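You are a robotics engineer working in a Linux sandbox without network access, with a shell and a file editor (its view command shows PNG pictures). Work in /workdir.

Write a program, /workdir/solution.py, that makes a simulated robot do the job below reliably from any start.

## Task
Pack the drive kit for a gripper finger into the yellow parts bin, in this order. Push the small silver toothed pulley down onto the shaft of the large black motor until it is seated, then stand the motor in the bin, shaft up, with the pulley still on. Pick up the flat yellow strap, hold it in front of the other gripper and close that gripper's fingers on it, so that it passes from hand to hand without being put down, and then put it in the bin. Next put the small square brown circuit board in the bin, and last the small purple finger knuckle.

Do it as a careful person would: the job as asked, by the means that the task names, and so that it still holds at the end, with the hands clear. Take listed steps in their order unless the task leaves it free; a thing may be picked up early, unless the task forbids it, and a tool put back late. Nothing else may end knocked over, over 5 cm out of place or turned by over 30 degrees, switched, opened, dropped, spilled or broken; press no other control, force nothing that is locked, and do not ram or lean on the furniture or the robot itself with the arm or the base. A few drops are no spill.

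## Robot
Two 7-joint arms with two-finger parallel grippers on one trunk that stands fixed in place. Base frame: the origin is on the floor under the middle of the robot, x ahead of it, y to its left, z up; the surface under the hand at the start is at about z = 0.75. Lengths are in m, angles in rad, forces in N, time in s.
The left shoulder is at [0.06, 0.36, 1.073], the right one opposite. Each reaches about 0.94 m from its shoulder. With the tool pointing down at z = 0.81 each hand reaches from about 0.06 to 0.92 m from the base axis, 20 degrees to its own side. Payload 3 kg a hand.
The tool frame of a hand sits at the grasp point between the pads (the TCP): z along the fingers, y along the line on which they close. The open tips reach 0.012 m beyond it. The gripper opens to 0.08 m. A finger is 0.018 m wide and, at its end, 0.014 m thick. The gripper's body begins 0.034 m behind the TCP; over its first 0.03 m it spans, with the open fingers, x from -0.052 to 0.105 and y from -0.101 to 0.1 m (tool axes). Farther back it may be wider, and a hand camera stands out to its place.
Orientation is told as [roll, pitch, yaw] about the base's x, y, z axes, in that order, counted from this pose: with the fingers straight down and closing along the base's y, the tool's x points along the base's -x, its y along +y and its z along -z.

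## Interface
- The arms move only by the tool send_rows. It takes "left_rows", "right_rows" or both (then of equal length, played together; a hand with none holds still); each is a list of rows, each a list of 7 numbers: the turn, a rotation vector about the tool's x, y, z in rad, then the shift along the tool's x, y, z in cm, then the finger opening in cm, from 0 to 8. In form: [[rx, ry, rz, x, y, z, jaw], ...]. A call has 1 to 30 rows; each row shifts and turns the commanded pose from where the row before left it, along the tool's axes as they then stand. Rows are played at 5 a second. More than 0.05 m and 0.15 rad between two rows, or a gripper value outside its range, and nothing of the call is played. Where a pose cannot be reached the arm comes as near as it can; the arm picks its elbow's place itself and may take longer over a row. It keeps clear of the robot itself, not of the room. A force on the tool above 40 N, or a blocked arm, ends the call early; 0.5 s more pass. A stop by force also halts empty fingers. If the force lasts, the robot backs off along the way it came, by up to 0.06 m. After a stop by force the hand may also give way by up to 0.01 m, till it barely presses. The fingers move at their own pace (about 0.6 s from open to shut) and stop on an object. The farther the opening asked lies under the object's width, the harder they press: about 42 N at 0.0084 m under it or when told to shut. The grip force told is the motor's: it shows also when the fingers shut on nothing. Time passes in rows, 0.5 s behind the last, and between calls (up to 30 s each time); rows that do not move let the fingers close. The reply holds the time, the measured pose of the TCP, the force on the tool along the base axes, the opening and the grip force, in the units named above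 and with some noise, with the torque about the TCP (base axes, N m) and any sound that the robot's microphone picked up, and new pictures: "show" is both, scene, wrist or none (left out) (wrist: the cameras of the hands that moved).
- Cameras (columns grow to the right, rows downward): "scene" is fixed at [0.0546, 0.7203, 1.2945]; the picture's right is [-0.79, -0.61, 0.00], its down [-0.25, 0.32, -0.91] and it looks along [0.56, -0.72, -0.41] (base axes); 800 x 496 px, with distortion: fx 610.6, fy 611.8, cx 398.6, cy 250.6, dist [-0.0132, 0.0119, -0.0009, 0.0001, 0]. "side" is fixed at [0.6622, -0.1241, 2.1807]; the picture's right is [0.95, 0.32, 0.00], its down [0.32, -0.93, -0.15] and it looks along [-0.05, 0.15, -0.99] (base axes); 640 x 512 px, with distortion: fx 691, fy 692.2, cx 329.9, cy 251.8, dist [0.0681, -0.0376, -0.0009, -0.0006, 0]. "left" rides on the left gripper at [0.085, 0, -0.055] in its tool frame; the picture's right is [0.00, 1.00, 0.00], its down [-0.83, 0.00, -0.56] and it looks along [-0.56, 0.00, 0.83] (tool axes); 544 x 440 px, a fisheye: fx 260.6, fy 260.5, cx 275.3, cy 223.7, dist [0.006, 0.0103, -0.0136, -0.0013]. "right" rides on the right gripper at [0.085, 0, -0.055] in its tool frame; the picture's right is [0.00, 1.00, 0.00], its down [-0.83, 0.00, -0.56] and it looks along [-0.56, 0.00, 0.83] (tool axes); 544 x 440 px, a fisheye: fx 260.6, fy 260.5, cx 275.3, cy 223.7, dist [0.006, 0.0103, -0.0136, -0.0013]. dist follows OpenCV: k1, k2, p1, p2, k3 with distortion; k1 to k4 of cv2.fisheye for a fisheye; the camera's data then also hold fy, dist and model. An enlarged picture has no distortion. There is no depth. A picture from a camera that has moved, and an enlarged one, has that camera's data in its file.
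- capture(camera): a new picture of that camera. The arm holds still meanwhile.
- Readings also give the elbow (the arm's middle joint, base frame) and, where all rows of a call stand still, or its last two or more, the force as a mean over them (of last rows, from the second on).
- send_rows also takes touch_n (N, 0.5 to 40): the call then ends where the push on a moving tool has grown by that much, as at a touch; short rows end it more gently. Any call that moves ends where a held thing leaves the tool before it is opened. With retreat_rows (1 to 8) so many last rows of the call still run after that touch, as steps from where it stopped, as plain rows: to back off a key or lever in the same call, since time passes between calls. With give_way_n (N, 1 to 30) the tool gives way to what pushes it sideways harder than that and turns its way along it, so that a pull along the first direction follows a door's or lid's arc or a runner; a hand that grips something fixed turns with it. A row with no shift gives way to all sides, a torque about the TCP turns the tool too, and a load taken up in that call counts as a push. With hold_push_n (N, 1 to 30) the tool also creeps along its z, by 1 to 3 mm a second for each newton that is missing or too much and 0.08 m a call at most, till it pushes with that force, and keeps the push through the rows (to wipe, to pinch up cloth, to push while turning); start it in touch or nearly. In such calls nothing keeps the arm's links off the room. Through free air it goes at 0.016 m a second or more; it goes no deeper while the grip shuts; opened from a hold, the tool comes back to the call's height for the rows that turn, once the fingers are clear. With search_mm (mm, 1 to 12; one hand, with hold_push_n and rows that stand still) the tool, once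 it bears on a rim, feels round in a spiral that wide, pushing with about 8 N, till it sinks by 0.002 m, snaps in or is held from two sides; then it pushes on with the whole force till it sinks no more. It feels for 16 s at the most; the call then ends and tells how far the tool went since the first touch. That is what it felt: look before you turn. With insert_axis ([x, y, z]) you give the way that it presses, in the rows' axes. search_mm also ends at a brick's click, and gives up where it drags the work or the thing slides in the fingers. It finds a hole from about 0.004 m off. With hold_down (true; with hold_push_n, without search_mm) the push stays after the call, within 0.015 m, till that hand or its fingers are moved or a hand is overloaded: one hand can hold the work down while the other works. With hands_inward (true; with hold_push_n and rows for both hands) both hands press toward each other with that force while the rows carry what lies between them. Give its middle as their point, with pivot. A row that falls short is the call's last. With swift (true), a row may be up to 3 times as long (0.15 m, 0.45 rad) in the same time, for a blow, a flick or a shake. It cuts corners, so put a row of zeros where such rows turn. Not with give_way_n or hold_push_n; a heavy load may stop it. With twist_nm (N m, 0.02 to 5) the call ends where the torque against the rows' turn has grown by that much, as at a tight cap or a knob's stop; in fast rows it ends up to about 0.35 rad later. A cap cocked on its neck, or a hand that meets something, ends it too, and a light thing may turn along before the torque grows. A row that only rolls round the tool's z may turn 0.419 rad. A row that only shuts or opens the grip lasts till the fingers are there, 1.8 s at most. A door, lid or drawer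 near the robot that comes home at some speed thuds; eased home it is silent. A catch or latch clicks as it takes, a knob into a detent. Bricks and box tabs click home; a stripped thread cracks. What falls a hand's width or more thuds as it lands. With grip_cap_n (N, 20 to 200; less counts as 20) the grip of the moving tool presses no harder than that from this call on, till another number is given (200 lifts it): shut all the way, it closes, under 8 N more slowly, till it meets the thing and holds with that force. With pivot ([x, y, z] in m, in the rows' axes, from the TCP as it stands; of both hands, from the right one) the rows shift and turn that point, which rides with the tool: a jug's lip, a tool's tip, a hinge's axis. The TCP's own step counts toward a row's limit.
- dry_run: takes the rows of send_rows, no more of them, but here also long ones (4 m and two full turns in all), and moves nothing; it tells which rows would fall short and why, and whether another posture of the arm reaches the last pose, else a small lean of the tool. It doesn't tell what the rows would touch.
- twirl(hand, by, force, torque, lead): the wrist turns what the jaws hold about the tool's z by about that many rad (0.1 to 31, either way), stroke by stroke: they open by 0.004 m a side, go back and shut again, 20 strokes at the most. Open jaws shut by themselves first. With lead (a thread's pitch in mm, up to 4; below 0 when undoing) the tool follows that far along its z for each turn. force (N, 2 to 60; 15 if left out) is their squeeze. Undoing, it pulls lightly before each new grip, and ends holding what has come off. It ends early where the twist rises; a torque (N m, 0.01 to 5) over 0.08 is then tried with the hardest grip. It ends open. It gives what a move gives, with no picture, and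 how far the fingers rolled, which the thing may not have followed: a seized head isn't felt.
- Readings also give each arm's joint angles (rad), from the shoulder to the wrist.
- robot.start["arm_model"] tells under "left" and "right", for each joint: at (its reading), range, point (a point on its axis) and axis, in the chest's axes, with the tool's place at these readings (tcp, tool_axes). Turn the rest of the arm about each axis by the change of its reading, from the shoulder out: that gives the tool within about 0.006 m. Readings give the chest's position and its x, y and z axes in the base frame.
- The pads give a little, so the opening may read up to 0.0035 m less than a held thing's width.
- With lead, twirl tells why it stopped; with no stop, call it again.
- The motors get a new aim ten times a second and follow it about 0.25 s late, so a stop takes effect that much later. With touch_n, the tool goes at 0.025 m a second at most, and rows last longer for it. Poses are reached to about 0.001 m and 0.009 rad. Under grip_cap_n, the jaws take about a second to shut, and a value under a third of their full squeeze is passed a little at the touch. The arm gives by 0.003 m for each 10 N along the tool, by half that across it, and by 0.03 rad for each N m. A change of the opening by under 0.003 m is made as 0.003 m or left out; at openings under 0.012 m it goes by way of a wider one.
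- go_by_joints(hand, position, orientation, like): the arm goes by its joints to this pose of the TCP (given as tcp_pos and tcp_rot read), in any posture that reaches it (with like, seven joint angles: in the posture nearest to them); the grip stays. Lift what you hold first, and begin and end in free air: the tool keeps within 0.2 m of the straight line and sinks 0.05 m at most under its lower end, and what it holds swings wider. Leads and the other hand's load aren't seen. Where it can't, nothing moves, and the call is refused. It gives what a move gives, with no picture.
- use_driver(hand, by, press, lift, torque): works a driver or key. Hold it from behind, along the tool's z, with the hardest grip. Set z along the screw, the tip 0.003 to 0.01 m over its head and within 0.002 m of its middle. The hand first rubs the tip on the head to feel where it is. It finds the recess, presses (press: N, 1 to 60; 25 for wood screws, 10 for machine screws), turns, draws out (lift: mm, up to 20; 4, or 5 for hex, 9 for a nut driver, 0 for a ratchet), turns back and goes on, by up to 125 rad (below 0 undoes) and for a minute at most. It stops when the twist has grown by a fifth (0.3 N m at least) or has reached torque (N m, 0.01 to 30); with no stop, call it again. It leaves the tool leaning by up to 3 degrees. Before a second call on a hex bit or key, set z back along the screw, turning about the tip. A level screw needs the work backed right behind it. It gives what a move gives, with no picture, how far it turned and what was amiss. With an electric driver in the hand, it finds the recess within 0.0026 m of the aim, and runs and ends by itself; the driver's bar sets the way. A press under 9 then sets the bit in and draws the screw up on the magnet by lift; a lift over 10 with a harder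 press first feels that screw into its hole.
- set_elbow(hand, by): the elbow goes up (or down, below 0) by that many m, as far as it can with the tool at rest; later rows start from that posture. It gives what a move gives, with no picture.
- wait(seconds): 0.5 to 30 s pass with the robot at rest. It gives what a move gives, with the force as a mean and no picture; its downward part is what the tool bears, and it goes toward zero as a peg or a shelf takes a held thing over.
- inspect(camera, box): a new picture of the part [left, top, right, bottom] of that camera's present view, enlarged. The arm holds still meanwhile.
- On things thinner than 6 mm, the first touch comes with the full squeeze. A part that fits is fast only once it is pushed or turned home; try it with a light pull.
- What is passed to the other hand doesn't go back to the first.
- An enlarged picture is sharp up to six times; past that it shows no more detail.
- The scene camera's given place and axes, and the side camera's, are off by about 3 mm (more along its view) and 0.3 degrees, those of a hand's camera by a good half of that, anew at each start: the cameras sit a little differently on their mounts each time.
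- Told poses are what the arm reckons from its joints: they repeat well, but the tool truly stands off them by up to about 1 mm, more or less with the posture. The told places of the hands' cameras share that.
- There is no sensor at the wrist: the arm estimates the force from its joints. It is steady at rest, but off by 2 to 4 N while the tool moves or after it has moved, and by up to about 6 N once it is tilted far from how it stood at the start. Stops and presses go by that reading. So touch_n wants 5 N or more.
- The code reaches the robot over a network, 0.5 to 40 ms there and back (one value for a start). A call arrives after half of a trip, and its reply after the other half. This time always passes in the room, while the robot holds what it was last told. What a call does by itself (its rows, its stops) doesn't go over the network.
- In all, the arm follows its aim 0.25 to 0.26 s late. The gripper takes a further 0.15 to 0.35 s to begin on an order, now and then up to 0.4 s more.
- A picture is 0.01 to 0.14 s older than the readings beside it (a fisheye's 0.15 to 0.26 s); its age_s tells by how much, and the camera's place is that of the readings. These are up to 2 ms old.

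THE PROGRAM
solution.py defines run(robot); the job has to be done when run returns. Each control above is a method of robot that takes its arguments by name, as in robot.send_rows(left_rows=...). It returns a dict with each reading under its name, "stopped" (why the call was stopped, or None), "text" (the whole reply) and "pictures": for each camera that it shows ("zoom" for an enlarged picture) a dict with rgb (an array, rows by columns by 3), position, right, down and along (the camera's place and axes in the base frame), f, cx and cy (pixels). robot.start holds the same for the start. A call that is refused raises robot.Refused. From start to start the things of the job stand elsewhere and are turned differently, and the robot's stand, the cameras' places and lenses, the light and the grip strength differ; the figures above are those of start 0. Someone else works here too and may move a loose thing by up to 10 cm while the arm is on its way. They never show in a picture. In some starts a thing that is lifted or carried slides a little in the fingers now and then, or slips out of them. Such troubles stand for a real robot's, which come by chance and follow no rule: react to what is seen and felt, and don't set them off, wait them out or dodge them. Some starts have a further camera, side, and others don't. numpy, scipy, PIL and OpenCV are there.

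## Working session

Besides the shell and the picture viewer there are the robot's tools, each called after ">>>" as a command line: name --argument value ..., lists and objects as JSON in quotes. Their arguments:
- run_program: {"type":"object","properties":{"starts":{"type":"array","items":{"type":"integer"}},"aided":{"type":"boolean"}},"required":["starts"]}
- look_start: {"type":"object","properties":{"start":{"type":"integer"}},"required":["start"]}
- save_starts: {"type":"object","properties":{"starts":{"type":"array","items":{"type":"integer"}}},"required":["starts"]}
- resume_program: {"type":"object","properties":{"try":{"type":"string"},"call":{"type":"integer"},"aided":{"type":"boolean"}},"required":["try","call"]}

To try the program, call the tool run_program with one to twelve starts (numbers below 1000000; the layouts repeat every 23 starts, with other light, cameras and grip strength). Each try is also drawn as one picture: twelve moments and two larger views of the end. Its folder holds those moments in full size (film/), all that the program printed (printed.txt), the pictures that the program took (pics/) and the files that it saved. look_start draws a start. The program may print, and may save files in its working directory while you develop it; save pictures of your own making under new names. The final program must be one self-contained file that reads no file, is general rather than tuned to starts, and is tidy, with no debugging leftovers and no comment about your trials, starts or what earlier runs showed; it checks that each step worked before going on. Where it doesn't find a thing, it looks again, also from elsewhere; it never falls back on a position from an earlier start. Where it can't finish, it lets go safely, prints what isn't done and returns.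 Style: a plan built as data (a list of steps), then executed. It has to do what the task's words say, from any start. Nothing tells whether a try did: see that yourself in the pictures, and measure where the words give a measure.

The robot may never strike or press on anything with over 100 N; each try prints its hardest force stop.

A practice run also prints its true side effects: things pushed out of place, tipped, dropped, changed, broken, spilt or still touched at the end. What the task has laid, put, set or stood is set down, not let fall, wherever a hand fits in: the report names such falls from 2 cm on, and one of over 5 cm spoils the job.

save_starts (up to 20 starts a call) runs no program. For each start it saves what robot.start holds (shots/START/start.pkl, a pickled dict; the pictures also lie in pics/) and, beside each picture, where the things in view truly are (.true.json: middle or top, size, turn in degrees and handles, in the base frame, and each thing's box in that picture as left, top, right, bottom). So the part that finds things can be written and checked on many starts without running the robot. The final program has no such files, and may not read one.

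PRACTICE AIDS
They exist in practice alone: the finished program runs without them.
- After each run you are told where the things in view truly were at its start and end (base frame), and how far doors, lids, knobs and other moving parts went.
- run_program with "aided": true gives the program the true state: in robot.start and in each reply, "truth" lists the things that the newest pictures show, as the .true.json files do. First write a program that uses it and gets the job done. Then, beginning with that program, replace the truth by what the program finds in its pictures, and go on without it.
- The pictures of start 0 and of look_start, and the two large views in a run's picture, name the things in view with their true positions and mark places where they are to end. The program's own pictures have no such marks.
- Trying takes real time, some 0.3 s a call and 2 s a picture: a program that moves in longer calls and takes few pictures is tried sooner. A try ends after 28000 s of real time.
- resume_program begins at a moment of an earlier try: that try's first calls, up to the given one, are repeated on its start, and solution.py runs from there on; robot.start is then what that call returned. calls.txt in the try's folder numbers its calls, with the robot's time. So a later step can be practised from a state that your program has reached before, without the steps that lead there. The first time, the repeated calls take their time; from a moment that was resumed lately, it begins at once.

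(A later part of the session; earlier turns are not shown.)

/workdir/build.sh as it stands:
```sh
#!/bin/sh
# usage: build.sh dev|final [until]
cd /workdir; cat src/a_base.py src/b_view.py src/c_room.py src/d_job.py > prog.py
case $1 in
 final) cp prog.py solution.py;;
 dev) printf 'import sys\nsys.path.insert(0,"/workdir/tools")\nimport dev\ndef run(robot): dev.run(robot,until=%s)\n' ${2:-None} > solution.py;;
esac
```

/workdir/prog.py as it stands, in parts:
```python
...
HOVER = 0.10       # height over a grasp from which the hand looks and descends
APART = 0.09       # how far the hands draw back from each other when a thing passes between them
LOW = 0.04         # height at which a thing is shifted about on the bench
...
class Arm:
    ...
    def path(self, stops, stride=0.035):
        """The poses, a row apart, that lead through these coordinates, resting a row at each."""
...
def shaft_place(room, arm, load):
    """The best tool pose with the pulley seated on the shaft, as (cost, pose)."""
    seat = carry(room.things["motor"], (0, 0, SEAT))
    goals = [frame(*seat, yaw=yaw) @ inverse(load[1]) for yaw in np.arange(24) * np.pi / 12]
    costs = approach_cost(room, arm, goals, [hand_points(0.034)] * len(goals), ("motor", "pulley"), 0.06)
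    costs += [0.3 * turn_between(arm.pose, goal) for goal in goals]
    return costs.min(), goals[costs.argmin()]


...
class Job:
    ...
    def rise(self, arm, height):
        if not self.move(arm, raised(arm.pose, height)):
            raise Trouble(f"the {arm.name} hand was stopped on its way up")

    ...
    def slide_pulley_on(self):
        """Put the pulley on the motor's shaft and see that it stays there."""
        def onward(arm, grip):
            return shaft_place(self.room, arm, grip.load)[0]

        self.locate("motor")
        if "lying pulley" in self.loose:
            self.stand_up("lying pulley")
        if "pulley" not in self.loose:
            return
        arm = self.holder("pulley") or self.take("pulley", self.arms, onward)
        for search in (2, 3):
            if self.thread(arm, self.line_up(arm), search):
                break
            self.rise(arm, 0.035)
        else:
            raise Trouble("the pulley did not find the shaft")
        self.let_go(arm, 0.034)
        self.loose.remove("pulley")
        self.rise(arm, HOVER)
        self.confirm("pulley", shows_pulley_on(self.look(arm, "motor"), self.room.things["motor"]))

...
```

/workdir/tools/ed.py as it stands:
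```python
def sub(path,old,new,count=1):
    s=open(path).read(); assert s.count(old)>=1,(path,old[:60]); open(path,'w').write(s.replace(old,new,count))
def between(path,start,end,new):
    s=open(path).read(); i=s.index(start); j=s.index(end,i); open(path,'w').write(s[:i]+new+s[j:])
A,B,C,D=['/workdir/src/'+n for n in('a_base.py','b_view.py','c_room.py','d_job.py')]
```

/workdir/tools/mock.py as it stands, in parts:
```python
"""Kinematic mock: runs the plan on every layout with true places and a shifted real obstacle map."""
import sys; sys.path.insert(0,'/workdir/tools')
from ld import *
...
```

```bash
cat /tmp/bash_jobs.1000/e6e156ceabff/stdout /tmp/bash_jobs.1000/e6e156ceabff/stderr | cut -c1-200
```

```text
0  258s cpu 70s boom 10  r [0.72, -0.2, 0.86] hand 84 HO r  |  mo l f-3; st l f17;  RELAY board inf [0.54 0. ] bo l f20; stay knuckle 2.7  kn l f23;
1  246s cpu 72s boom 33  r  hand 84 HO l  | mo l f-3; st l f17;  RELAY board 8.6 [0.54 0. ] bo l f22;  kn l f22;
2  238s cpu 44s boom 15 HO r [0.7, -0.24, 0.76] hand 67 HO l  | stay pulley 2.7  mo r f-3; st l f18; bo l f23; kn l f24;
3  335s cpu 90s boom 12  r [0.7, -0.31, 0.85] hand 84 HO l  |  RELAY motor inf [ 0.54 -0.12] mo l f-3; st l f18;  RELAY board 8.6 [ 0.54 -0.12] bo l f22;  RELAY knuckle 4.1 [ 0.6 -0.12] kn l f22;
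4  267s cpu 61s boom 32  r  hand 84 HO l  | mo l f-3; st l f17; RELAY board 4.4 [ 0.49 -0.06] bo l f20; kn l f24;
5  293s cpu 83s boom 26 HO r  hand 67 HO l  |   mo l f-3;  RELAY strap 6.2 [ 0.54 -0.06] st l f17;  RELAY board 7.2 [ 0.54 -0.06] bo l f20; kn l f24;
6  275s cpu 66s boom 12 HO r [0.65, -0.25, 0.77] hand 84 HO l  |  mo l f-3; st l f24;  RELAY board 7.5 [ 0.54 -0.06] bo r f25; kn l f24;
7  241s cpu 39s boom 29  r  hand 84 HO l  | mo l f-3; st l f17; bo l f22; kn l f22;
8  244s cpu 42s boom 30  r  hand 84 HO l  |  mo r f-3; st l f19; stay board 5.0 bo r f24; kn r f24;
9  283s cpu 75s boom 39 HO r  hand 84 HO r  | mo l f-3; st l f17; RELAY board inf [ 0.54 -0.12] bo l f20; kn l f22;
10  254s cpu 75s boom 3  r [0.69, -0.24, 0.92] hand 84 HO r  | mo r f-3;  RELAY strap 3.7 [ 0.67 -0.18] st l f18; stay board 2.7 bo l f23; stay knuckle 3.0  kn l f21;
11  251s cpu 47s boom 28  l  hand 67 HO l  |  mo l f-3; st l f17; bo l f22;  kn l f19;
12  220s cpu 34s boom 42 HO r  hand 84 HO r  | mo l f-3; st l f17; bo l f20;  kn l f23;
13  275s cpu 88s boom 25  r  hand 84 HO l  | mo l f-3; st l f17; RELAY board 8.5 [ 0.49 -0.06] bo l f22; kn l f22;
14  299s cpu 67s boom 4  r [0.65, -0.36, 0.92] hand 84 HO r  |  RELAY motor inf [ 0.72 -0.06]  mo l f-3; st l f17; bo l f20; stay knuckle 3.5 put the knuckle in the bin: the right hand cannot bring th
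15  266s cpu 54s boom 72 HO l  hand 84 HO l  | RELAY pulley inf [ 0.63 -0.15] mo r f-3; st r f17; bo r f22; kn l f24;
16  230s cpu 40s boom 24  r  hand 84 HO l  | mo r f-3; st l f17; bo l f22; kn l f24;
17  266s cpu 51s boom 58  l  hand 84 HO r  | RELAY pulley inf [ 0.63 -0.05] mo l f-3; st r f17; bo l f22; kn l f24;
18  302s cpu 76s boom 9  r [0.59, -0.37, 0.86] hand 54 HO l  | mo l f-3; RELAY strap 6.5 [ 0.49 -0.18] st r f17;  RELAY board 7.5 [ 0.49 -0.18] bo r f22; kn l f27;
19  287s cpu 77s boom 49 HO r  hand 84 HO l  |  mo l f-3; st l f17; RELAY board 8.3 [ 0.59 -0.12] bo l f20; kn l f19;
20  230s cpu 45s boom 36 HO r  hand 84 HO r  | mo l f-3; st l f17; bo l f20; kn l f24;
21  238s cpu 46s boom 36 HO r  hand 84 HO r  |  mo l f-3; st l f17; bo l f20; kn l f25;
22  269s cpu 54s boom 34 HO l  hand 84 HO l  | mo l f-3;  RELAY strap 6.2 [ 0.49 -0.06] st l f18; bo l f23; kn l f22;
```

```bash
cd /workdir && cat > /tmp/e.py <<'EOF'
import sys; sys.path.insert(0,'/workdir/tools')
from ed import *
sub(A,'APART = 0.09 ','OFF_SHAFT = 0.08   # how far the hand rises once it has left the pulley on the shaft\nAPART = 0.09 ')
sub(C,'("motor", "pulley"), 0.06)','("motor", "pulley"), OFF_SHAFT)')
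sub(D,'''        self.loose.remove("pulley")
        self.rise(arm, HOVER)''','''        self.loose.remove("pulley")
        self.rise(arm, OFF_SHAFT)''')
EOF
python /tmp/e.py && ./build.sh final && awk 'length>120' prog.py; cp solution.py v/cand_036.py; (OMP_NUM_THREADS=1 python tools/mock.py -1 10 0 17 > /tmp/m1.txt 2>&1 & OMP_NUM_THREADS=1 python tools/mock.py -1 14 3 15 > /tmp/m2.txt 2>&1; wait); cat /tmp/m1.txt /tmp/m2.txt | sed -E 's/\([-0-9]+,[-0-9]+\) //g; s/\[[a-z]+ clear [^]]*\]//g' | cut -c1-150
```

```text
10  254s cpu 69s boom 16  r [0.69, -0.24, 0.9] hand 84 HO r  | mo r f-3;  RELAY strap 3.7 [ 0.67 -0.18] st l f18; stay board 2.7 bo l f23; stay knuckl
0  258s cpu 78s boom 10  r [0.72, -0.2, 0.86] hand 84 HO r  |  mo l f-3; st l f17;  RELAY board inf [0.54 0. ] bo l f20; stay knuckle 2.7  kn l f23;
17  266s cpu 49s boom 59 HO l  hand 84 HO l  | RELAY pulley inf [ 0.63 -0.05] mo l f-3; st r f17; bo l f22; kn l f24;
14  299s cpu 71s boom 9  r [0.65, -0.36, 0.9] hand 84 HO r  |  RELAY motor inf [ 0.72 -0.06]  mo l f-3; st l f17; bo l f20; stay knuckle 3.5 put the k
3  335s cpu 94s boom 12  r [0.7, -0.31, 0.85] hand 84 HO l  |  RELAY motor inf [ 0.54 -0.12] mo l f-3; st l f18;  RELAY board 8.6 [ 0.54 -0.12] bo l f
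15  267s cpu 58s boom 72 HO l  hand 84 HO l  | RELAY pulley inf [ 0.63 -0.15] mo r f-3; st r f17; bo r f22; kn l f24;
```

>>> run_program --starts '[460,463,467,470,474,476,477,478,479,482]' --aided false

```text
start 460: the program ran to its end; ended at 462 s after 231 calls; force stops 0; side effects: none; picture: runs/036_start460/film.png
truly, at the start (base frame, m): large stepper motor shaft middle [0.777, -0.031, 0.809], turned to 0.0 degrees (shut 0.0, open 360.0); large stepper motor middle [0.773, -0.031, 0.775], turned 175.0 degrees; spares bin top [0.687, 0.218, 0.754], turned -155.0 degrees; yellow motor strap middle [0.627, -0.178, 0.752], turned 31.0 degrees; parts bin middle [0.687, 0.218, 0.812], turned -155.0 degrees; brown prototype board middle [0.719, -0.204, 0.752], turned 22.0 degrees; small purple finger knuckle middle [0.514, 0.197, 0.756], turned -119.0 degrees; boom forearm middle [0.717, -0.358, 1.056], turned to 0.0 degrees (shut 0.0, open 25.0); boom signal wire middle [0.735, -0.283, 0.98]; boom servo wire middle [0.747, -0.288, 0.966]; boom upper link middle [0.712, -0.389, 0.987], turned to -0.0 degrees (shut 0.0, open 20.0); boom video cable middle [0.781, -0.294, 0.98]; camera head lead middle [0.826, -0.262, 1.01]; camera head middle [0.843, -0.214, 1.034], turned to 0.0 degrees (shut 0.0, open 40.0); lens focus ring middle [0.872, -0.177, 1.041], turned to 0.0 degrees (shut 0.0, open 120.0); boom turntable middle [0.757, -0.299, 0.852], turned to -0.0 degrees (shut 0.0, open 20.0)
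truly, at the end (base frame, m): large stepper motor shaft middle [0.712, 0.242, 0.813], turned to -0.1 degrees (shut 0.0, open 360.0); large stepper motor middle [0.708, 0.241, 0.779], turned -155.0 degrees; spares bin top [0.687, 0.218, 0.754], turned -155.0 degrees; yellow motor strap middle [0.648, 0.273, 0.756], turned 23.0 degrees; parts bin middle [0.687, 0.218, 0.812], turned -155.0 degrees; brown prototype board middle [0.631, 0.247, 0.759], turned -66.0 degrees; small purple finger knuckle middle [0.63, 0.252, 0.768], turned -156.0 degrees; bottle cap middle [0.51, -0.65, 0.966], turned 90.0 degrees; water bottle middle [0.51, -0.65, 0.854], turned 90.0 degrees; boom forearm middle [0.717, -0.358, 1.056], turned to 0.0 degrees (shut 0.0, open 25.0); boom upper link middle [0.712, -0.389, 0.987], turned to -0.0 degrees (shut 0.0, open 20.0)
truly, parts that move: large stepper motor shaft turns from 0 (shut) to 360 (open) degrees: 0 at the start, -0.2 to 0 on the way, -0.1 at the end; boom forearm turns from 0 (shut) to 25 (open) degrees: 0 at the start, 0 to 0 on the way, 0 at the end; boom upper link turns from 0 (shut) to 20 (open) degrees: -0 at the start, -0 to -0 on the way, -0 at the end; camera head turns from 0 (shut) to 40 (open) degrees: 0 at the start, 0 to 0 on the way, 0 at the end; lens focus ring turns from 0 (shut) to 120 (open) degrees: 0 at the start, 0 to 0 on the way, 0 at the end; boom turntable turns from 0 (shut) to 20 (open) degrees: -0 at the start, -0 to -0 on the way, -0 at the end; press lever turns from 0 (shut) to 125 (open) degrees: -0 at the start, -0 to -0 on the way, -0 at the end; press ram slides from 0 (shut) to 34 (open) mm: 0 at the start, 0 to 0 on the way, 0 at the end
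done: survey the bench
done: slide the pulley onto the motor's shaft
done: press the pulley home
done: stand the motor in the bin
done: pass the strap from hand to hand
done: put the strap in the bin
done: put the circuit board in the bin
done: put the knuckle in the bin

start 463: the program ran to its end; ended at 545 s after 268 calls; force stops 0; side effects: none; picture: runs/036_start463/film.png
truly, at the start (base frame, m): large stepper motor shaft middle [0.703, -0.312, 0.809], turned to 0.0 degrees (shut 0.0, open 360.0); large stepper motor middle [0.702, -0.307, 0.775], turned 105.0 degrees; spares bin top [0.735, 0.159, 0.754], turned -9.0 degrees; yellow motor strap middle [0.666, -0.214, 0.752], turned 143.0 degrees; parts bin middle [0.735, 0.159, 0.812], turned -9.0 degrees; brown prototype board middle [0.683, -0.037, 0.752], turned -1.0 degrees; small purple finger knuckle middle [0.562, -0.01, 0.756], turned 139.0 degrees; boom forearm middle [0.717, -0.458, 1.056], turned to 0.0 degrees (shut 0.0, open 25.0); boom signal wire middle [0.735, -0.383, 0.98]; boom servo wire middle [0.747, -0.388, 0.966]; boom upper link middle [0.712, -0.489, 0.987], turned to -0.0 degrees (shut 0.0, open 20.0); boom video cable middle [0.781, -0.394, 0.98]; camera head lead middle [0.826, -0.362, 1.01]; camera head middle [0.843, -0.313, 1.034], turned to 0.0 degrees (shut 0.0, open 40.0); lens focus ring middle [0.872, -0.277, 1.041], turned to 0.0 degrees (shut 0.0, open 120.0); boom turntable middle [0.757, -0.399, 0.852], turned to -0.0 degrees (shut 0.0, open 20.0)
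truly, at the end (base frame, m): large stepper motor shaft middle [0.712, 0.149, 0.813], turned to 0.0 degrees (shut 0.0, open 360.0); large stepper motor middle [0.707, 0.149, 0.779], turned 172.0 degrees; spares bin top [0.735, 0.159, 0.754], turned -9.0 degrees; yellow motor strap middle [0.737, 0.092, 0.756], turned 168.0 degrees; parts bin middle [0.735, 0.159, 0.812], turned -9.0 degrees; brown prototype board middle [0.764, 0.093, 0.76], turned -101.0 degrees; small purple finger knuckle middle [0.748, 0.094, 0.768], turned -10.0 degrees; bottle cap middle [0.51, -0.75, 0.966], turned 90.0 degrees; boom forearm middle [0.717, -0.458, 1.056], turned to 0.0 degrees (shut 0.0, open 25.0); boom upper link middle [0.712, -0.489, 0.987], turned to -0.0 degrees (shut 0.0, open 20.0); boom signal wire middle [0.735, -0.383, 0.98]; water bottle middle [0.51, -0.75, 0.854], turned 90.0 degrees; boom servo wire middle [0.747, -0.388, 0.966]
truly, parts that move: large stepper motor shaft turns from 0 (shut) to 360 (open) degrees: 0 at the start, 0 to 0 on the way, 0 at the end; boom forearm turns from 0 (shut) to 25 (open) degrees: 0 at the start, 0 to 0 on the way, 0 at the end; boom upper link turns from 0 (shut) to 20 (open) degrees: -0 at the start, -0 to -0 on the way, -0 at the end; camera head turns from 0 (shut) to 40 (open) degrees: 0 at the start, 0 to 0 on the way, 0 at the end; lens focus ring turns from 0 (shut) to 120 (open) degrees: 0 at the start, 0 to 0 on the way, 0 at the end; boom turntable turns from 0 (shut) to 20 (open) degrees: -0 at the start, -0 to -0 on the way, -0 at the end; press lever turns from 0 (shut) to 125 (open) degrees: -0 at the start, -0 to -0 on the way, -0 at the end; press ram slides from 0 (shut) to 34 (open) mm: 0 at the start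, 0 to 0 on the way, 0 at the end
done: survey the bench
done: slide the pulley onto the motor's shaft
done: press the pulley home
done: stand the motor in the bin
done: pass the strap from hand to hand
done: put the strap in the bin
done: put the circuit board in the bin
done: put the knuckle in the bin

start 467: the program ran to its end; ended at 384 s after 206 calls; force stops 0; side effects: none; picture: runs/036_start467/film.png
truly, at the start (base frame, m): large stepper motor shaft middle [0.599, -0.124, 0.809], turned to -0.0 degrees (shut 0.0, open 360.0); large stepper motor middle [0.598, -0.12, 0.775], turned 106.0 degrees; spares bin top [0.649, 0.22, 0.754], turned -84.0 degrees; yellow motor strap middle [0.48, -0.141, 0.752], turned 145.0 degrees; parts bin middle [0.649, 0.22, 0.812], turned -84.0 degrees; brown prototype board middle [0.615, 0.011, 0.752], turned -131.0 degrees; small purple finger knuckle middle [0.576, 0.379, 0.756], turned 80.0 degrees; boom forearm middle [0.667, -0.358, 1.056], turned to 0.0 degrees (shut 0.0, open 25.0); boom signal wire middle [0.685, -0.283, 0.98]; boom servo wire middle [0.697, -0.288, 0.966]; boom video cable middle [0.731, -0.294, 0.98]; camera head middle [0.793, -0.214, 1.034], turned to 0.0 degrees (shut 0.0, open 40.0); camera head lead middle [0.776, -0.262, 1.01]; boom upper link middle [0.662, -0.389, 0.987], turned to -0.0 degrees (shut 0.0, open 20.0); lens focus ring middle [0.822, -0.177, 1.041], turned to 0.0 degrees (shut 0.0, open 120.0); boom turntable middle [0.707, -0.299, 0.852], turned to -0.0 degrees (shut 0.0, open 20.0)
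truly, at the end (base frame, m): large stepper motor shaft middle [0.634, 0.242, 0.813], turned to 0.0 degrees (shut 0.0, open 360.0); large stepper motor middle [0.639, 0.243, 0.779], turned 6.0 degrees; spares bin top [0.649, 0.22, 0.754], turned -84.0 degrees; yellow motor strap middle [0.591, 0.201, 0.756], turned 101.0 degrees; parts bin middle [0.649, 0.22, 0.812], turned -84.0 degrees; brown prototype board middle [0.592, 0.174, 0.76], turned -3.0 degrees; small purple finger knuckle middle [0.596, 0.182, 0.768], turned -87.0 degrees; bottle cap middle [0.46, -0.65, 0.966], turned 90.0 degrees; boom forearm middle [0.667, -0.358, 1.056], turned to 0.0 degrees (shut 0.0, open 25.0); boom upper link middle [0.662, -0.389, 0.987], turned to -0.0 degrees (shut 0.0, open 20.0); water bottle middle [0.46, -0.65, 0.854], turned 90.0 degrees; boom signal wire middle [0.685, -0.283, 0.98]; boom servo wire middle [0.697, -0.288, 0.966]; boom video cable middle [0.731, -0.294, 0.98]
truly, parts that move: large stepper motor shaft turns from 0 (shut) to 360 (open) degrees: -0 at the start, -0 to -0 on the way, 0 at the end; boom forearm turns from 0 (shut) to 25 (open) degrees: 0 at the start, 0 to 0 on the way, 0 at the end; camera head turns from 0 (shut) to 40 (open) degrees: 0 at the start, 0 to 0 on the way, 0 at the end; boom upper link turns from 0 (shut) to 20 (open) degrees: -0 at the start, -0 to -0 on the way, -0 at the end; lens focus ring turns from 0 (shut) to 120 (open) degrees: 0 at the start, 0 to 0 on the way, 0 at the end; boom turntable turns from 0 (shut) to 20 (open) degrees: -0 at the start, -0 to -0 on the way, -0 at the end; press lever turns from 0 (shut) to 125 (open) degrees: -0 at the start, -0 to -0 on the way, -0 at the end; press ram slides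 from 0 (shut) to 34 (open) mm: 0 at the start, 0 to 0 on the way, 0 at the end
done: survey the bench
done: slide the pulley onto the motor's shaft
done: press the pulley home
done: stand the motor in the bin
done: pass the strap from hand to hand
done: put the strap in the bin
done: put the circuit board in the bin
done: put the knuckle in the bin

start 470: the program ran to its end; ended at 540 s after 291 calls; force stops 0; side effects: none; picture: runs/036_start470/film.png
truly, at the start (base frame, m): large stepper motor shaft middle [0.686, -0.244, 0.809], turned to 0.0 degrees (shut 0.0, open 360.0); large stepper motor middle [0.682, -0.243, 0.775], turned 165.0 degrees; spares bin top [0.717, 0.092, 0.754], turned 69.0 degrees; yellow motor strap middle [0.685, -0.096, 0.752], turned 93.0 degrees; parts bin middle [0.717, 0.092, 0.812], turned 69.0 degrees; brown prototype board middle [0.529, -0.145, 0.752], turned -163.0 degrees; small purple finger knuckle middle [0.52, 0.072, 0.756], turned 139.0 degrees; boom forearm middle [0.667, -0.458, 1.056], turned to 0.0 degrees (shut 0.0, open 25.0); boom signal wire middle [0.685, -0.383, 0.98]; boom servo wire middle [0.697, -0.388, 0.966]; boom video cable middle [0.731, -0.394, 0.98]; camera head middle [0.793, -0.314, 1.034], turned to 0.0 degrees (shut 0.0, open 40.0); boom upper link middle [0.662, -0.489, 0.987], turned to -0.0 degrees (shut 0.0, open 20.0); camera head lead middle [0.776, -0.362, 1.01]; lens focus ring middle [0.822, -0.277, 1.041], turned to 0.0 degrees (shut 0.0, open 120.0); boom turntable middle [0.707, -0.399, 0.852], turned to -0.0 degrees (shut 0.0, open 20.0)
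truly, at the end (base frame, m): large stepper motor shaft middle [0.72, 0.065, 0.813], turned to -0.1 degrees (shut 0.0, open 360.0); large stepper motor middle [0.722, 0.069, 0.779], turned 70.0 degrees; spares bin top [0.717, 0.092, 0.754], turned 69.0 degrees; yellow motor strap middle [0.78, 0.083, 0.756], turned 71.0 degrees; parts bin middle [0.717, 0.092, 0.812], turned 69.0 degrees; brown prototype board middle [0.802, 0.099, 0.759], turned 161.0 degrees; small purple finger knuckle middle [0.765, 0.108, 0.761], turned 69.0 degrees; boom forearm middle [0.667, -0.458, 1.056], turned to 0.0 degrees (shut 0.0, open 25.0); bottle cap middle [0.46, -0.75, 0.966], turned 90.0 degrees; boom upper link middle [0.662, -0.489, 0.987], turned to -0.0 degrees (shut 0.0, open 20.0); boom signal wire middle [0.685, -0.383, 0.98]; boom servo wire middle [0.697, -0.388, 0.966]; water bottle middle [0.46, -0.75, 0.854], turned 90.0 degrees; boom video cable middle [0.731, -0.394, 0.98]; press lever middle [0.766, 0.48, 1.031], turned to -0.0 degrees (shut 0.0, open 125.0)
truly, parts that move: large stepper motor shaft turns from 0 (shut) to 360 (open) degrees: 0 at the start, -0.1 to 0 on the way, -0.1 at the end; boom forearm turns from 0 (shut) to 25 (open) degrees: 0 at the start, 0 to 0 on the way, 0 at the end; camera head turns from 0 (shut) to 40 (open) degrees: 0 at the start, 0 to 0 on the way, 0 at the end; boom upper link turns from 0 (shut) to 20 (open) degrees: -0 at the start, -0 to -0 on the way, -0 at the end; lens focus ring turns from 0 (shut) to 120 (open) degrees: 0 at the start, 0 to 0 on the way, 0 at the end; boom turntable turns from 0 (shut) to 20 (open) degrees: -0 at the start, -0 to -0 on the way, -0 at the end; press lever turns from 0 (shut) to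 125 (open) degrees: -0 at the start, -0 to -0 on the way, -0 at the end; press ram slides from 0 (shut) to 34 (open) mm: 0 at the start, 0 to 0 on the way, 0 at the end
done: survey the bench
done: slide the pulley onto the motor's shaft
done: press the pulley home
done: stand the motor in the bin
done: pass the strap from hand to hand
done: put the strap in the bin
put the circuit board in the bin: the board slipped out of the left hand
done: put the circuit board in the bin
done: put the knuckle in the bin

start 474: the program ran to its end; ended at 611 s after 328 calls; force stops 0; side effects: none; picture: runs/036_start474/film.png
truly, at the start (base frame, m): large stepper motor shaft middle [0.646, -0.359, 0.809], turned to -0.0 degrees (shut 0.0, open 360.0); large stepper motor middle [0.643, -0.356, 0.775], turned 136.0 degrees; spares bin top [0.756, 0.159, 0.754], turned -92.0 degrees; yellow motor strap middle [0.613, -0.225, 0.752], turned -88.0 degrees; parts bin middle [0.756, 0.159, 0.812], turned -92.0 degrees; brown prototype board middle [0.464, -0.111, 0.752], turned 116.0 degrees; small purple finger knuckle middle [0.652, 0.015, 0.756], turned 113.0 degrees; boom forearm middle [0.717, -0.458, 1.056], turned to 0.0 degrees (shut 0.0, open 25.0); boom signal wire middle [0.735, -0.383, 0.98]; boom servo wire middle [0.747, -0.388, 0.966]; boom upper link middle [0.712, -0.489, 0.987], turned to -0.0 degrees (shut 0.0, open 20.0); boom video cable middle [0.781, -0.394, 0.98]; camera head lead middle [0.826, -0.362, 1.01]; camera head middle [0.843, -0.313, 1.034], turned to 0.0 degrees (shut 0.0, open 40.0); boom turntable middle [0.757, -0.399, 0.852], turned to -0.0 degrees (shut 0.0, open 20.0); lens focus ring middle [0.872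, -0.277, 1.041], turned to 0.0 degrees (shut 0.0, open 120.0)
truly, at the end (base frame, m): large stepper motor shaft middle [0.746, 0.192, 0.813], turned to 0.0 degrees (shut 0.0, open 360.0); large stepper motor middle [0.746, 0.187, 0.779], turned -92.0 degrees; spares bin top [0.756, 0.159, 0.754], turned -92.0 degrees; yellow motor strap middle [0.69, 0.148, 0.756], turned -90.0 degrees; parts bin middle [0.756, 0.159, 0.812], turned -92.0 degrees; brown prototype board middle [0.692, 0.121, 0.76], turned -3.0 degrees; small purple finger knuckle middle [0.709, 0.148, 0.765], turned 72.0 degrees; bottle cap middle [0.51, -0.75, 0.966], turned 90.0 degrees; boom forearm middle [0.717, -0.458, 1.056], turned to 0.0 degrees (shut 0.0, open 25.0); boom upper link middle [0.712, -0.489, 0.987], turned to -0.0 degrees (shut 0.0, open 20.0); boom signal wire middle [0.735, -0.383, 0.98]; water bottle middle [0.51, -0.75, 0.854], turned 90.0 degrees; boom servo wire middle [0.747, -0.388, 0.966]
truly, parts that move: large stepper motor shaft turns from 0 (shut) to 360 (open) degrees: -0 at the start, -0 to -0 on the way, 0 at the end; boom forearm turns from 0 (shut) to 25 (open) degrees: 0 at the start, 0 to 0 on the way, 0 at the end; boom upper link turns from 0 (shut) to 20 (open) degrees: -0 at the start, -0 to -0 on the way, -0 at the end; camera head turns from 0 (shut) to 40 (open) degrees: 0 at the start, 0 to 0 on the way, 0 at the end; boom turntable turns from 0 (shut) to 20 (open) degrees: -0 at the start, -0 to -0 on the way, -0 at the end; lens focus ring turns from 0 (shut) to 120 (open) degrees: 0 at the start, 0 to 0 on the way, 0 at the end; press lever turns from 0 (shut) to 125 (open) degrees: -0 at the start, -0 to -0 on the way, -0 at the end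; press ram slides from 0 (shut) to 34 (open) mm: 0 at the start, 0 to 0 on the way, 0 at the end
done: survey the bench
done: slide the pulley onto the motor's shaft
done: press the pulley home
stand the motor in the bin: the motor slipped out of the right hand
done: stand the motor in the bin
done: pass the strap from hand to hand
done: put the strap in the bin
done: put the circuit board in the bin
put the knuckle in the bin: found no way to get at the knuckle
done: put the knuckle in the bin

start 476: the program ran to its end; ended at 596 s after 352 calls; force stops 0; side effects: none; picture: runs/036_start476/film.png
truly, at the start (base frame, m): large stepper motor shaft middle [0.614, -0.302, 0.809], turned to -0.0 degrees (shut 0.0, open 360.0); large stepper motor middle [0.618, -0.3, 0.775], turned 33.0 degrees; spares bin top [0.683, 0.166, 0.754], turned 67.0 degrees; yellow motor strap middle [0.565, -0.166, 0.752], turned 100.0 degrees; parts bin middle [0.683, 0.166, 0.812], turned 67.0 degrees; brown prototype board middle [0.547, -0.055, 0.752], turned -51.0 degrees; small purple finger knuckle middle [0.445, -0.017, 0.756], turned -125.0 degrees; boom forearm middle [0.667, -0.458, 1.056], turned to 0.0 degrees (shut 0.0, open 25.0); boom upper link middle [0.662, -0.489, 0.987], turned to -0.0 degrees (shut 0.0, open 20.0); boom signal wire middle [0.685, -0.383, 0.98]; boom servo wire middle [0.697, -0.388, 0.966]; boom video cable middle [0.731, -0.394, 0.98]; camera head middle [0.793, -0.314, 1.034], turned to 0.0 degrees (shut 0.0, open 40.0); lens focus ring middle [0.822, -0.277, 1.041], turned to 0.0 degrees (shut 0.0, open 120.0); boom turntable middle [0.707, -0.399, 0.852], turned to -0.0 degrees (shut 0.0, open 20.0); bottle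 cap middle [0.46, -0.75, 0.966], turned 90.0 degrees
truly, at the end (base frame, m): large stepper motor shaft middle [0.673, 0.189, 0.813], turned to 0.0 degrees (shut 0.0, open 360.0); large stepper motor middle [0.675, 0.194, 0.779], turned 68.0 degrees; spares bin top [0.67, 0.216, 0.754], turned 67.0 degrees; yellow motor strap middle [0.731, 0.205, 0.756], turned -112.0 degrees; parts bin middle [0.67, 0.216, 0.812], turned 67.0 degrees; brown prototype board middle [0.752, 0.218, 0.759], turned -16.0 degrees; small purple finger knuckle middle [0.72, 0.236, 0.761], turned -122.0 degrees; boom forearm middle [0.667, -0.458, 1.056], turned to 0.0 degrees (shut 0.0, open 25.0); boom upper link middle [0.662, -0.489, 0.987], turned to -0.0 degrees (shut 0.0, open 20.0); bottle cap middle [0.46, -0.75, 0.966], turned 90.0 degrees; boom signal wire middle [0.685, -0.383, 0.98]; boom servo wire middle [0.697, -0.388, 0.966]; boom video cable middle [0.731, -0.394, 0.98]; water bottle middle [0.46, -0.75, 0.854], turned 90.0 degrees; press lever middle [0.766, 0.48, 1.031], turned to -0.0 degrees (shut 0.0, open 125.0)
truly, parts that move: large stepper motor shaft turns from 0 (shut) to 360 (open) degrees: -0 at the start, -0 to -0 on the way, 0 at the end; boom forearm turns from 0 (shut) to 25 (open) degrees: 0 at the start, 0 to 0 on the way, 0 at the end; boom upper link turns from 0 (shut) to 20 (open) degrees: -0 at the start, -0 to -0 on the way, -0 at the end; camera head turns from 0 (shut) to 40 (open) degrees: 0 at the start, 0 to 0 on the way, 0 at the end; lens focus ring turns from 0 (shut) to 120 (open) degrees: 0 at the start, 0 to 0 on the way, 0 at the end; boom turntable turns from 0 (shut) to 20 (open) degrees: -0 at the start, -0 to -0 on the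 way, -0 at the end; press lever turns from 0 (shut) to 125 (open) degrees: -0 at the start, -0 to -0 on the way, -0 at the end; press ram slides from 0 (shut) to 34 (open) mm: 0 at the start, 0 to 0 on the way, 0 at the end
done: survey the bench
done: slide the pulley onto the motor's shaft
press the pulley home: found no way to get at the motor
press the pulley home: found no way to get at the motor
done: press the pulley home
stand the motor in the bin: the bin was not where it had been
done: stand the motor in the bin
done: pass the strap from hand to hand
done: put the strap in the bin
done: put the circuit board in the bin
done: put the knuckle in the bin

start 477: the program ran to its end; ended at 443 s after 223 calls; force stops 0; side effects: none; picture: runs/036_start477/film.png
truly, at the start (base frame, m): large stepper motor shaft middle [0.709, -0.078, 0.809], turned to 0.0 degrees (shut 0.0, open 360.0); large stepper motor middle [0.712, -0.081, 0.775], turned -48.0 degrees; spares bin top [0.665, 0.126, 0.754], turned -2.0 degrees; yellow motor strap middle [0.595, -0.13, 0.752], turned 30.0 degrees; parts bin middle [0.665, 0.126, 0.812], turned -2.0 degrees; brown prototype board middle [0.51, -0.064, 0.752], turned 166.0 degrees; small purple finger knuckle middle [0.428, 0.037, 0.756], turned 15.0 degrees; boom forearm middle [0.667, -0.358, 1.056], turned to 0.0 degrees (shut 0.0, open 25.0); boom signal wire middle [0.685, -0.283, 0.98]; boom servo wire middle [0.697, -0.288, 0.966]; boom video cable middle [0.731, -0.294, 0.98]; camera head lead middle [0.776, -0.262, 1.01]; camera head middle [0.793, -0.214, 1.034], turned to 0.0 degrees (shut 0.0, open 40.0); boom upper link middle [0.662, -0.389, 0.987], turned to -0.0 degrees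 (shut 0.0, open 20.0); lens focus ring middle [0.822, -0.177, 1.041], turned to 0.0 degrees (shut 0.0, open 120.0); boom turntable middle [0.707, -0.299, 0.852], turned to -0.0 degrees (shut 0.0, open 20.0)
truly, at the end (base frame, m): large stepper motor shaft middle [0.639, 0.115, 0.813], turned to 0.1 degrees (shut 0.0, open 360.0); large stepper motor middle [0.635, 0.116, 0.779], turned 178.0 degrees; spares bin top [0.665, 0.126, 0.754], turned -2.0 degrees; yellow motor strap middle [0.671, 0.063, 0.756], turned -2.0 degrees; parts bin middle [0.665, 0.126, 0.812], turned -2.0 degrees; brown prototype board middle [0.699, 0.046, 0.759], turned 88.0 degrees; small purple finger knuckle middle [0.694, 0.086, 0.761], turned 178.0 degrees; bottle cap middle [0.46, -0.65, 0.966], turned 90.0 degrees; boom forearm middle [0.667, -0.358, 1.056], turned to 0.0 degrees (shut 0.0, open 25.0); boom upper link middle [0.662, -0.389, 0.987], turned to -0.0 degrees (shut 0.0, open 20.0); water bottle middle [0.46, -0.65, 0.854], turned 90.0 degrees; boom signal wire middle [0.685, -0.283, 0.98]; boom servo wire middle [0.697, -0.288, 0.966]; boom video cable middle [0.731, -0.294, 0.98]
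truly, parts that move: large stepper motor shaft turns from 0 (shut) to 360 (open) degrees: 0 at the start, 0 to 0.2 on the way, 0.1 at the end; boom forearm turns from 0 (shut) to 25 (open) degrees: 0 at the start, 0 to 0 on the way, 0 at the end; camera head turns from 0 (shut) to 40 (open) degrees: 0 at the start, 0 to 0 on the way, 0 at the end; boom upper link turns from 0 (shut) to 20 (open) degrees: -0 at the start, -0 to -0 on the way, -0 at the end; lens focus ring turns from 0 (shut) to 120 (open) degrees: 0 at the start, 0 to 0 on the way, 0 at the end; boom turntable turns from 0 (shut) to 20 (open) degrees: -0 at the start, -0 to -0 on the way, -0 at the end; press lever turns from 0 (shut) to 125 (open) degrees: -0 at the start, -0 to -0 on the way, -0 at the end
done: survey the bench
done: slide the pulley onto the motor's shaft
done: press the pulley home
done: stand the motor in the bin
done: pass the strap from hand to hand
done: put the strap in the bin
done: put the circuit board in the bin
done: put the knuckle in the bin

start 478: the program ran to its end; ended at 531 s after 254 calls; force stops 0; side effects: none; picture: runs/036_start478/film.png
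truly, at the start (base frame, m): large stepper motor shaft middle [0.411, -0.077, 0.809], turned to 0.0 degrees (shut 0.0, open 360.0); large stepper motor middle [0.413, -0.073, 0.775], turned 66.0 degrees; spares bin top [0.657, 0.046, 0.754], turned -55.0 degrees; yellow motor strap middle [0.572, -0.17, 0.752], turned -114.0 degrees; parts bin middle [0.657, 0.046, 0.812], turned -55.0 degrees; brown prototype board middle [0.596, -0.372, 0.752], turned -127.0 degrees; small purple finger knuckle middle [0.663, 0.294, 0.756], turned 174.0 degrees; boom forearm middle [0.667, -0.458, 1.056], turned to 0.0 degrees (shut 0.0, open 25.0); boom signal wire middle [0.685, -0.383, 0.98]; boom servo wire middle [0.697, -0.388, 0.966]; boom upper link middle [0.662, -0.489, 0.987], turned to -0.0 degrees (shut 0.0, open 20.0); boom video cable middle [0.731, -0.394, 0.98]; camera head lead middle [0.776, -0.362, 1.01]; camera head middle [0.793, -0.314, 1.034], turned to 0.0 degrees (shut 0.0, open 40.0); lens focus ring middle [0.822, -0.277, 1.041], turned to 0.0 degrees (shut 0.0, open 120.0); boom turntable middle [0.707, -0.399, 0.852], turned to -0.0 degrees (shut 0.0, open 20.0)
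truly, at the end (base frame, m): large stepper motor shaft middle [0.633, 0.059, 0.813], turned to 0.0 degrees (shut 0.0, open 360.0); large stepper motor middle [0.629, 0.057, 0.779], turned -145.0 degrees; spares bin top [0.657, 0.046, 0.754], turned -55.0 degrees; yellow motor strap middle [0.609, 0.001, 0.756], turned -47.0 degrees; parts bin middle [0.657, 0.046, 0.812], turned -55.0 degrees; brown prototype board middle [0.634, -0.011, 0.76], turned -142.0 degrees; small purple finger knuckle middle [0.616, -0.014, 0.768], turned -58.0 degrees; boom forearm middle [0.667, -0.458, 1.056], turned to 0.0 degrees (shut 0.0, open 25.0); boom upper link middle [0.662, -0.489, 0.987], turned to -0.0 degrees (shut 0.0, open 20.0); bottle cap middle [0.46, -0.75, 0.966], turned 90.0 degrees; boom signal wire middle [0.685, -0.383, 0.98]; boom servo wire middle [0.697, -0.388, 0.966]; boom video cable middle [0.731, -0.394, 0.98]; water bottle middle [0.46, -0.75, 0.854], turned 90.0 degrees; press lever middle [0.766, 0.48, 1.031], turned to -0.0 degrees (shut 0.0, open 125.0)
truly, parts that move: large stepper motor shaft turns from 0 (shut) to 360 (open) degrees: 0 at the start, 0 to 0.1 on the way, 0 at the end; boom forearm turns from 0 (shut) to 25 (open) degrees: 0 at the start, 0 to 0 on the way, 0 at the end; boom upper link turns from 0 (shut) to 20 (open) degrees: -0 at the start, -0 to -0 on the way, -0 at the end; camera head turns from 0 (shut) to 40 (open) degrees: 0 at the start, 0 to 0 on the way, 0 at the end; lens focus ring turns from 0 (shut) to 120 (open) degrees: 0 at the start, 0 to 0 on the way, 0 at the end; boom turntable turns from 0 (shut) to 20 (open) degrees: -0 at the start, -0 to -0 on the way, -0 at the end; press lever turns from 0 (shut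) to 125 (open) degrees: -0 at the start, -0 to -0 on the way, -0 at the end; press ram slides from 0 (shut) to 34 (open) mm: 0 at the start, 0 to 0 on the way, 0 at the end
done: survey the bench
done: slide the pulley onto the motor's shaft
done: press the pulley home
done: stand the motor in the bin
done: pass the strap from hand to hand
done: put the strap in the bin
done: put the circuit board in the bin
done: put the knuckle in the bin

start 479: the program ran to its end; ended at 466 s after 231 calls; force stops 0; side effects: none; picture: runs/036_start479/film.png
truly, at the start (base frame, m): large stepper motor shaft middle [0.514, -0.27, 0.809], turned to 0.0 degrees (shut 0.0, open 360.0); large stepper motor middle [0.514, -0.274, 0.775], turned -96.0 degrees; spares bin top [0.749, 0.189, 0.754], turned -90.0 degrees; yellow motor strap middle [0.68, -0.174, 0.752], turned 87.0 degrees; parts bin middle [0.749, 0.189, 0.812], turned -90.0 degrees; brown prototype board middle [0.752, -0.073, 0.752], turned 71.0 degrees; small purple finger knuckle middle [0.703, -0.017, 0.756], turned 170.0 degrees; boom forearm middle [0.767, -0.458, 1.056], turned to 0.0 degrees (shut 0.0, open 25.0); boom signal wire middle [0.785, -0.383, 0.98]; boom upper link middle [0.762, -0.489, 0.987], turned to -0.0 degrees (shut 0.0, open 20.0); boom servo wire middle [0.797, -0.388, 0.966]; black cable clip middle [0.584, -0.006, 0.755], turned 63.0 degrees; boom video cable middle [0.831, -0.394, 0.98]; camera head lead middle [0.876, -0.362, 1.01]; camera head middle [0.893, -0.313, 1.034], turned to 0.0 degrees (shut 0.0, open 40.0)
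truly, at the end (base frame, m): large stepper motor shaft middle [0.738, 0.222, 0.813], turned to 0.0 degrees (shut 0.0, open 360.0); large stepper motor middle [0.743, 0.222, 0.779], turned 0.0 degrees; spares bin top [0.749, 0.189, 0.754], turned -90.0 degrees; yellow motor strap middle [0.686, 0.178, 0.756], turned 91.0 degrees; parts bin middle [0.749, 0.189, 0.812], turned -90.0 degrees; brown prototype board middle [0.686, 0.15, 0.76], turned -4.0 degrees; small purple finger knuckle middle [0.681, 0.142, 0.768], turned 93.0 degrees; bottle cap middle [0.56, -0.75, 0.966], turned 90.0 degrees; boom forearm middle [0.767, -0.458, 1.056], turned to 0.0 degrees (shut 0.0, open 25.0); boom upper link middle [0.762, -0.489, 0.987], turned to -0.0 degrees (shut 0.0, open 20.0)
truly, parts that move: large stepper motor shaft turns from 0 (shut) to 360 (open) degrees: 0 at the start, 0 to 0 on the way, 0 at the end; boom forearm turns from 0 (shut) to 25 (open) degrees: 0 at the start, 0 to 0 on the way, 0 at the end; boom upper link turns from 0 (shut) to 20 (open) degrees: -0 at the start, -0 to -0 on the way, -0 at the end; camera head turns from 0 (shut) to 40 (open) degrees: 0 at the start, 0 to 0 on the way, 0 at the end; press lever turns from 0 (shut) to 125 (open) degrees: -0 at the start, -0 to -0 on the way, -0 at the end; lens focus ring turns from 0 (shut) to 120 (open) degrees: 0 at the start, 0 to 0 on the way, 0 at the end; boom turntable turns from 0 (shut) to 20 (open) degrees: -0 at the start, -0 to -0 on the way, -0 at the end; press ram slides from 0 (shut) to 34 (open) mm: 0 at the start, 0 to 0 on the way, 0 at the end
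done: survey the bench
done: slide the pulley onto the motor's shaft
done: press the pulley home
done: stand the motor in the bin
done: pass the strap from hand to hand
done: put the strap in the bin
done: put the circuit board in the bin
done: put the knuckle in the bin

start 482: the program ran to its end; ended at 441 s after 233 calls; force stops 0; side effects: none; picture: runs/036_start482/film.png
truly, at the start (base frame, m): large stepper motor shaft middle [0.609, 0.05, 0.809], turned to 0.0 degrees (shut 0.0, open 360.0); large stepper motor middle [0.613, 0.051, 0.775], turned 9.0 degrees; spares bin top [0.745, 0.125, 0.754], turned 2.0 degrees; yellow motor strap middle [0.561, -0.23, 0.752], turned -100.0 degrees; parts bin middle [0.745, 0.125, 0.812], turned 2.0 degrees; brown prototype board middle [0.454, 0.084, 0.752], turned 74.0 degrees; small purple finger knuckle middle [0.398, 0.303, 0.756], turned -90.0 degrees; boom forearm middle [0.667, -0.358, 1.056], turned to 0.0 degrees (shut 0.0, open 25.0); boom signal wire middle [0.685, -0.283, 0.98]; boom servo wire middle [0.697, -0.288, 0.966]; camera head middle [0.793, -0.213, 1.034], turned to 0.0 degrees (shut 0.0, open 40.0); camera head lead middle [0.776, -0.262, 1.01]; boom video cable middle [0.731, -0.294, 0.98]; boom upper link middle [0.662, -0.389, 0.987], turned to -0.0 degrees (shut 0.0, open 20.0); lens focus ring middle [0.822, -0.177, 1.041], turned to 0.0 degrees (shut 0.0, open 120.0); press lever middle [0.766, 0.58, 1.031], turned to -0.0 degrees (shut 0.0, open 125.0)
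truly, at the end (base frame, m): large stepper motor shaft middle [0.724, 0.113, 0.813], turned to -0.0 degrees (shut 0.0, open 360.0); large stepper motor middle [0.729, 0.113, 0.779], turned 2.0 degrees; spares bin top [0.745, 0.125, 0.754], turned 2.0 degrees; yellow motor strap middle [0.76, 0.061, 0.756], turned 2.0 degrees; parts bin middle [0.745, 0.125, 0.812], turned 2.0 degrees; brown prototype board middle [0.78, 0.075, 0.759], turned -83.0 degrees; small purple finger knuckle middle [0.777, 0.071, 0.768], turned -4.0 degrees; bottle cap middle [0.46, -0.65, 0.966], turned 90.0 degrees; boom forearm middle [0.667, -0.358, 1.056], turned to 0.0 degrees (shut 0.0, open 25.0); boom upper link middle [0.662, -0.389, 0.987], turned to -0.0 degrees (shut 0.0, open 20.0); water bottle middle [0.46, -0.65, 0.854], turned 90.0 degrees; boom signal wire middle [0.685, -0.283, 0.98]; boom servo wire middle [0.697, -0.288, 0.966]; boom video cable middle [0.731, -0.294, 0.98]
truly, parts that move: large stepper motor shaft turns from 0 (shut) to 360 (open) degrees: 0 at the start, 0 to 0 on the way, -0 at the end; boom forearm turns from 0 (shut) to 25 (open) degrees: 0 at the start, 0 to 0 on the way, 0 at the end; camera head turns from 0 (shut) to 40 (open) degrees: 0 at the start, 0 to 0 on the way, 0 at the end; boom upper link turns from 0 (shut) to 20 (open) degrees: -0 at the start, -0 to -0 on the way, -0 at the end; lens focus ring turns from 0 (shut) to 120 (open) degrees: 0 at the start, 0 to 0 on the way, 0 at the end; press lever turns from 0 (shut) to 125 (open) degrees: -0 at the start, -0 to -0 on the way, -0 at the end; boom turntable turns from 0 (shut) to 20 (open) degrees: -0 at the start, -0 to -0 on the way, -0 at the end; parts scale tare button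 slides from 0 (shut) to 2 (open) mm: -0 at the start, -0 to -0 on the way, -0 at the end
done: survey the bench
done: slide the pulley onto the motor's shaft
done: press the pulley home
done: stand the motor in the bin
done: pass the strap from hand to hand
done: put the strap in the bin
done: put the circuit board in the bin
done: put the knuckle in the bin
```

```bash
cd /workdir; cp solution.py v/good_036.py; cmp solution.py v/cand_036.py && echo same; wc solution.py; ls runs | tail -15; ls runs/036_start460 runs/036_start460/pics | head -80
```

```text
same
 1593  9737 79440 solution.py
031_start229
032_start229
033_start229
034_start224
035_start224
036_start460
036_start463
036_start467
036_start470
036_start474
036_start476
036_start477
036_start478
036_start479
036_start482
runs/036_start460:
calls.txt
film
film.png
pics
printed.txt
solution.py

runs/036_start460/pics:
000_left.json
000_left.png
000_right.json
000_right.png
000_scene.json
000_scene.png
000_side.json
000_side.png
004_left.json
004_left.png
007_right.json
007_right.png
010_left.json
010_left.png
013_right.json
013_right.png
016_left.json
016_left.png
018_right.json
018_right.png
022_left.json
022_left.png
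024_right.json
024_right.png
028_left.json
028_left.png
030_right.json
030_right.png
034_left.json
034_left.png
036_right.json
036_right.png
039_left.json
039_left.png
041_right.json
041_right.png
045_left.json
045_left.png
047_right.json
047_right.png
053_right.json
053_right.png
054_zoom.json
054_zoom.png
065_right.json
065_right.png
066_zoom.json
066_zoom.png
069_right.json
069_right.png
070_zoom.json
070_zoom.png
073_right.json
073_right.png
074_zoom.json
074_zoom.png
084_right.json
084_right.png
085_zoom.json
085_zoom.png
090_right.json
090_right.png
091_zoom.json
091_zoom.png
108_left.json
108_left.png
109_zoom.json
109_zoom.png
120_left.json
120_left.png
129_left.json
```

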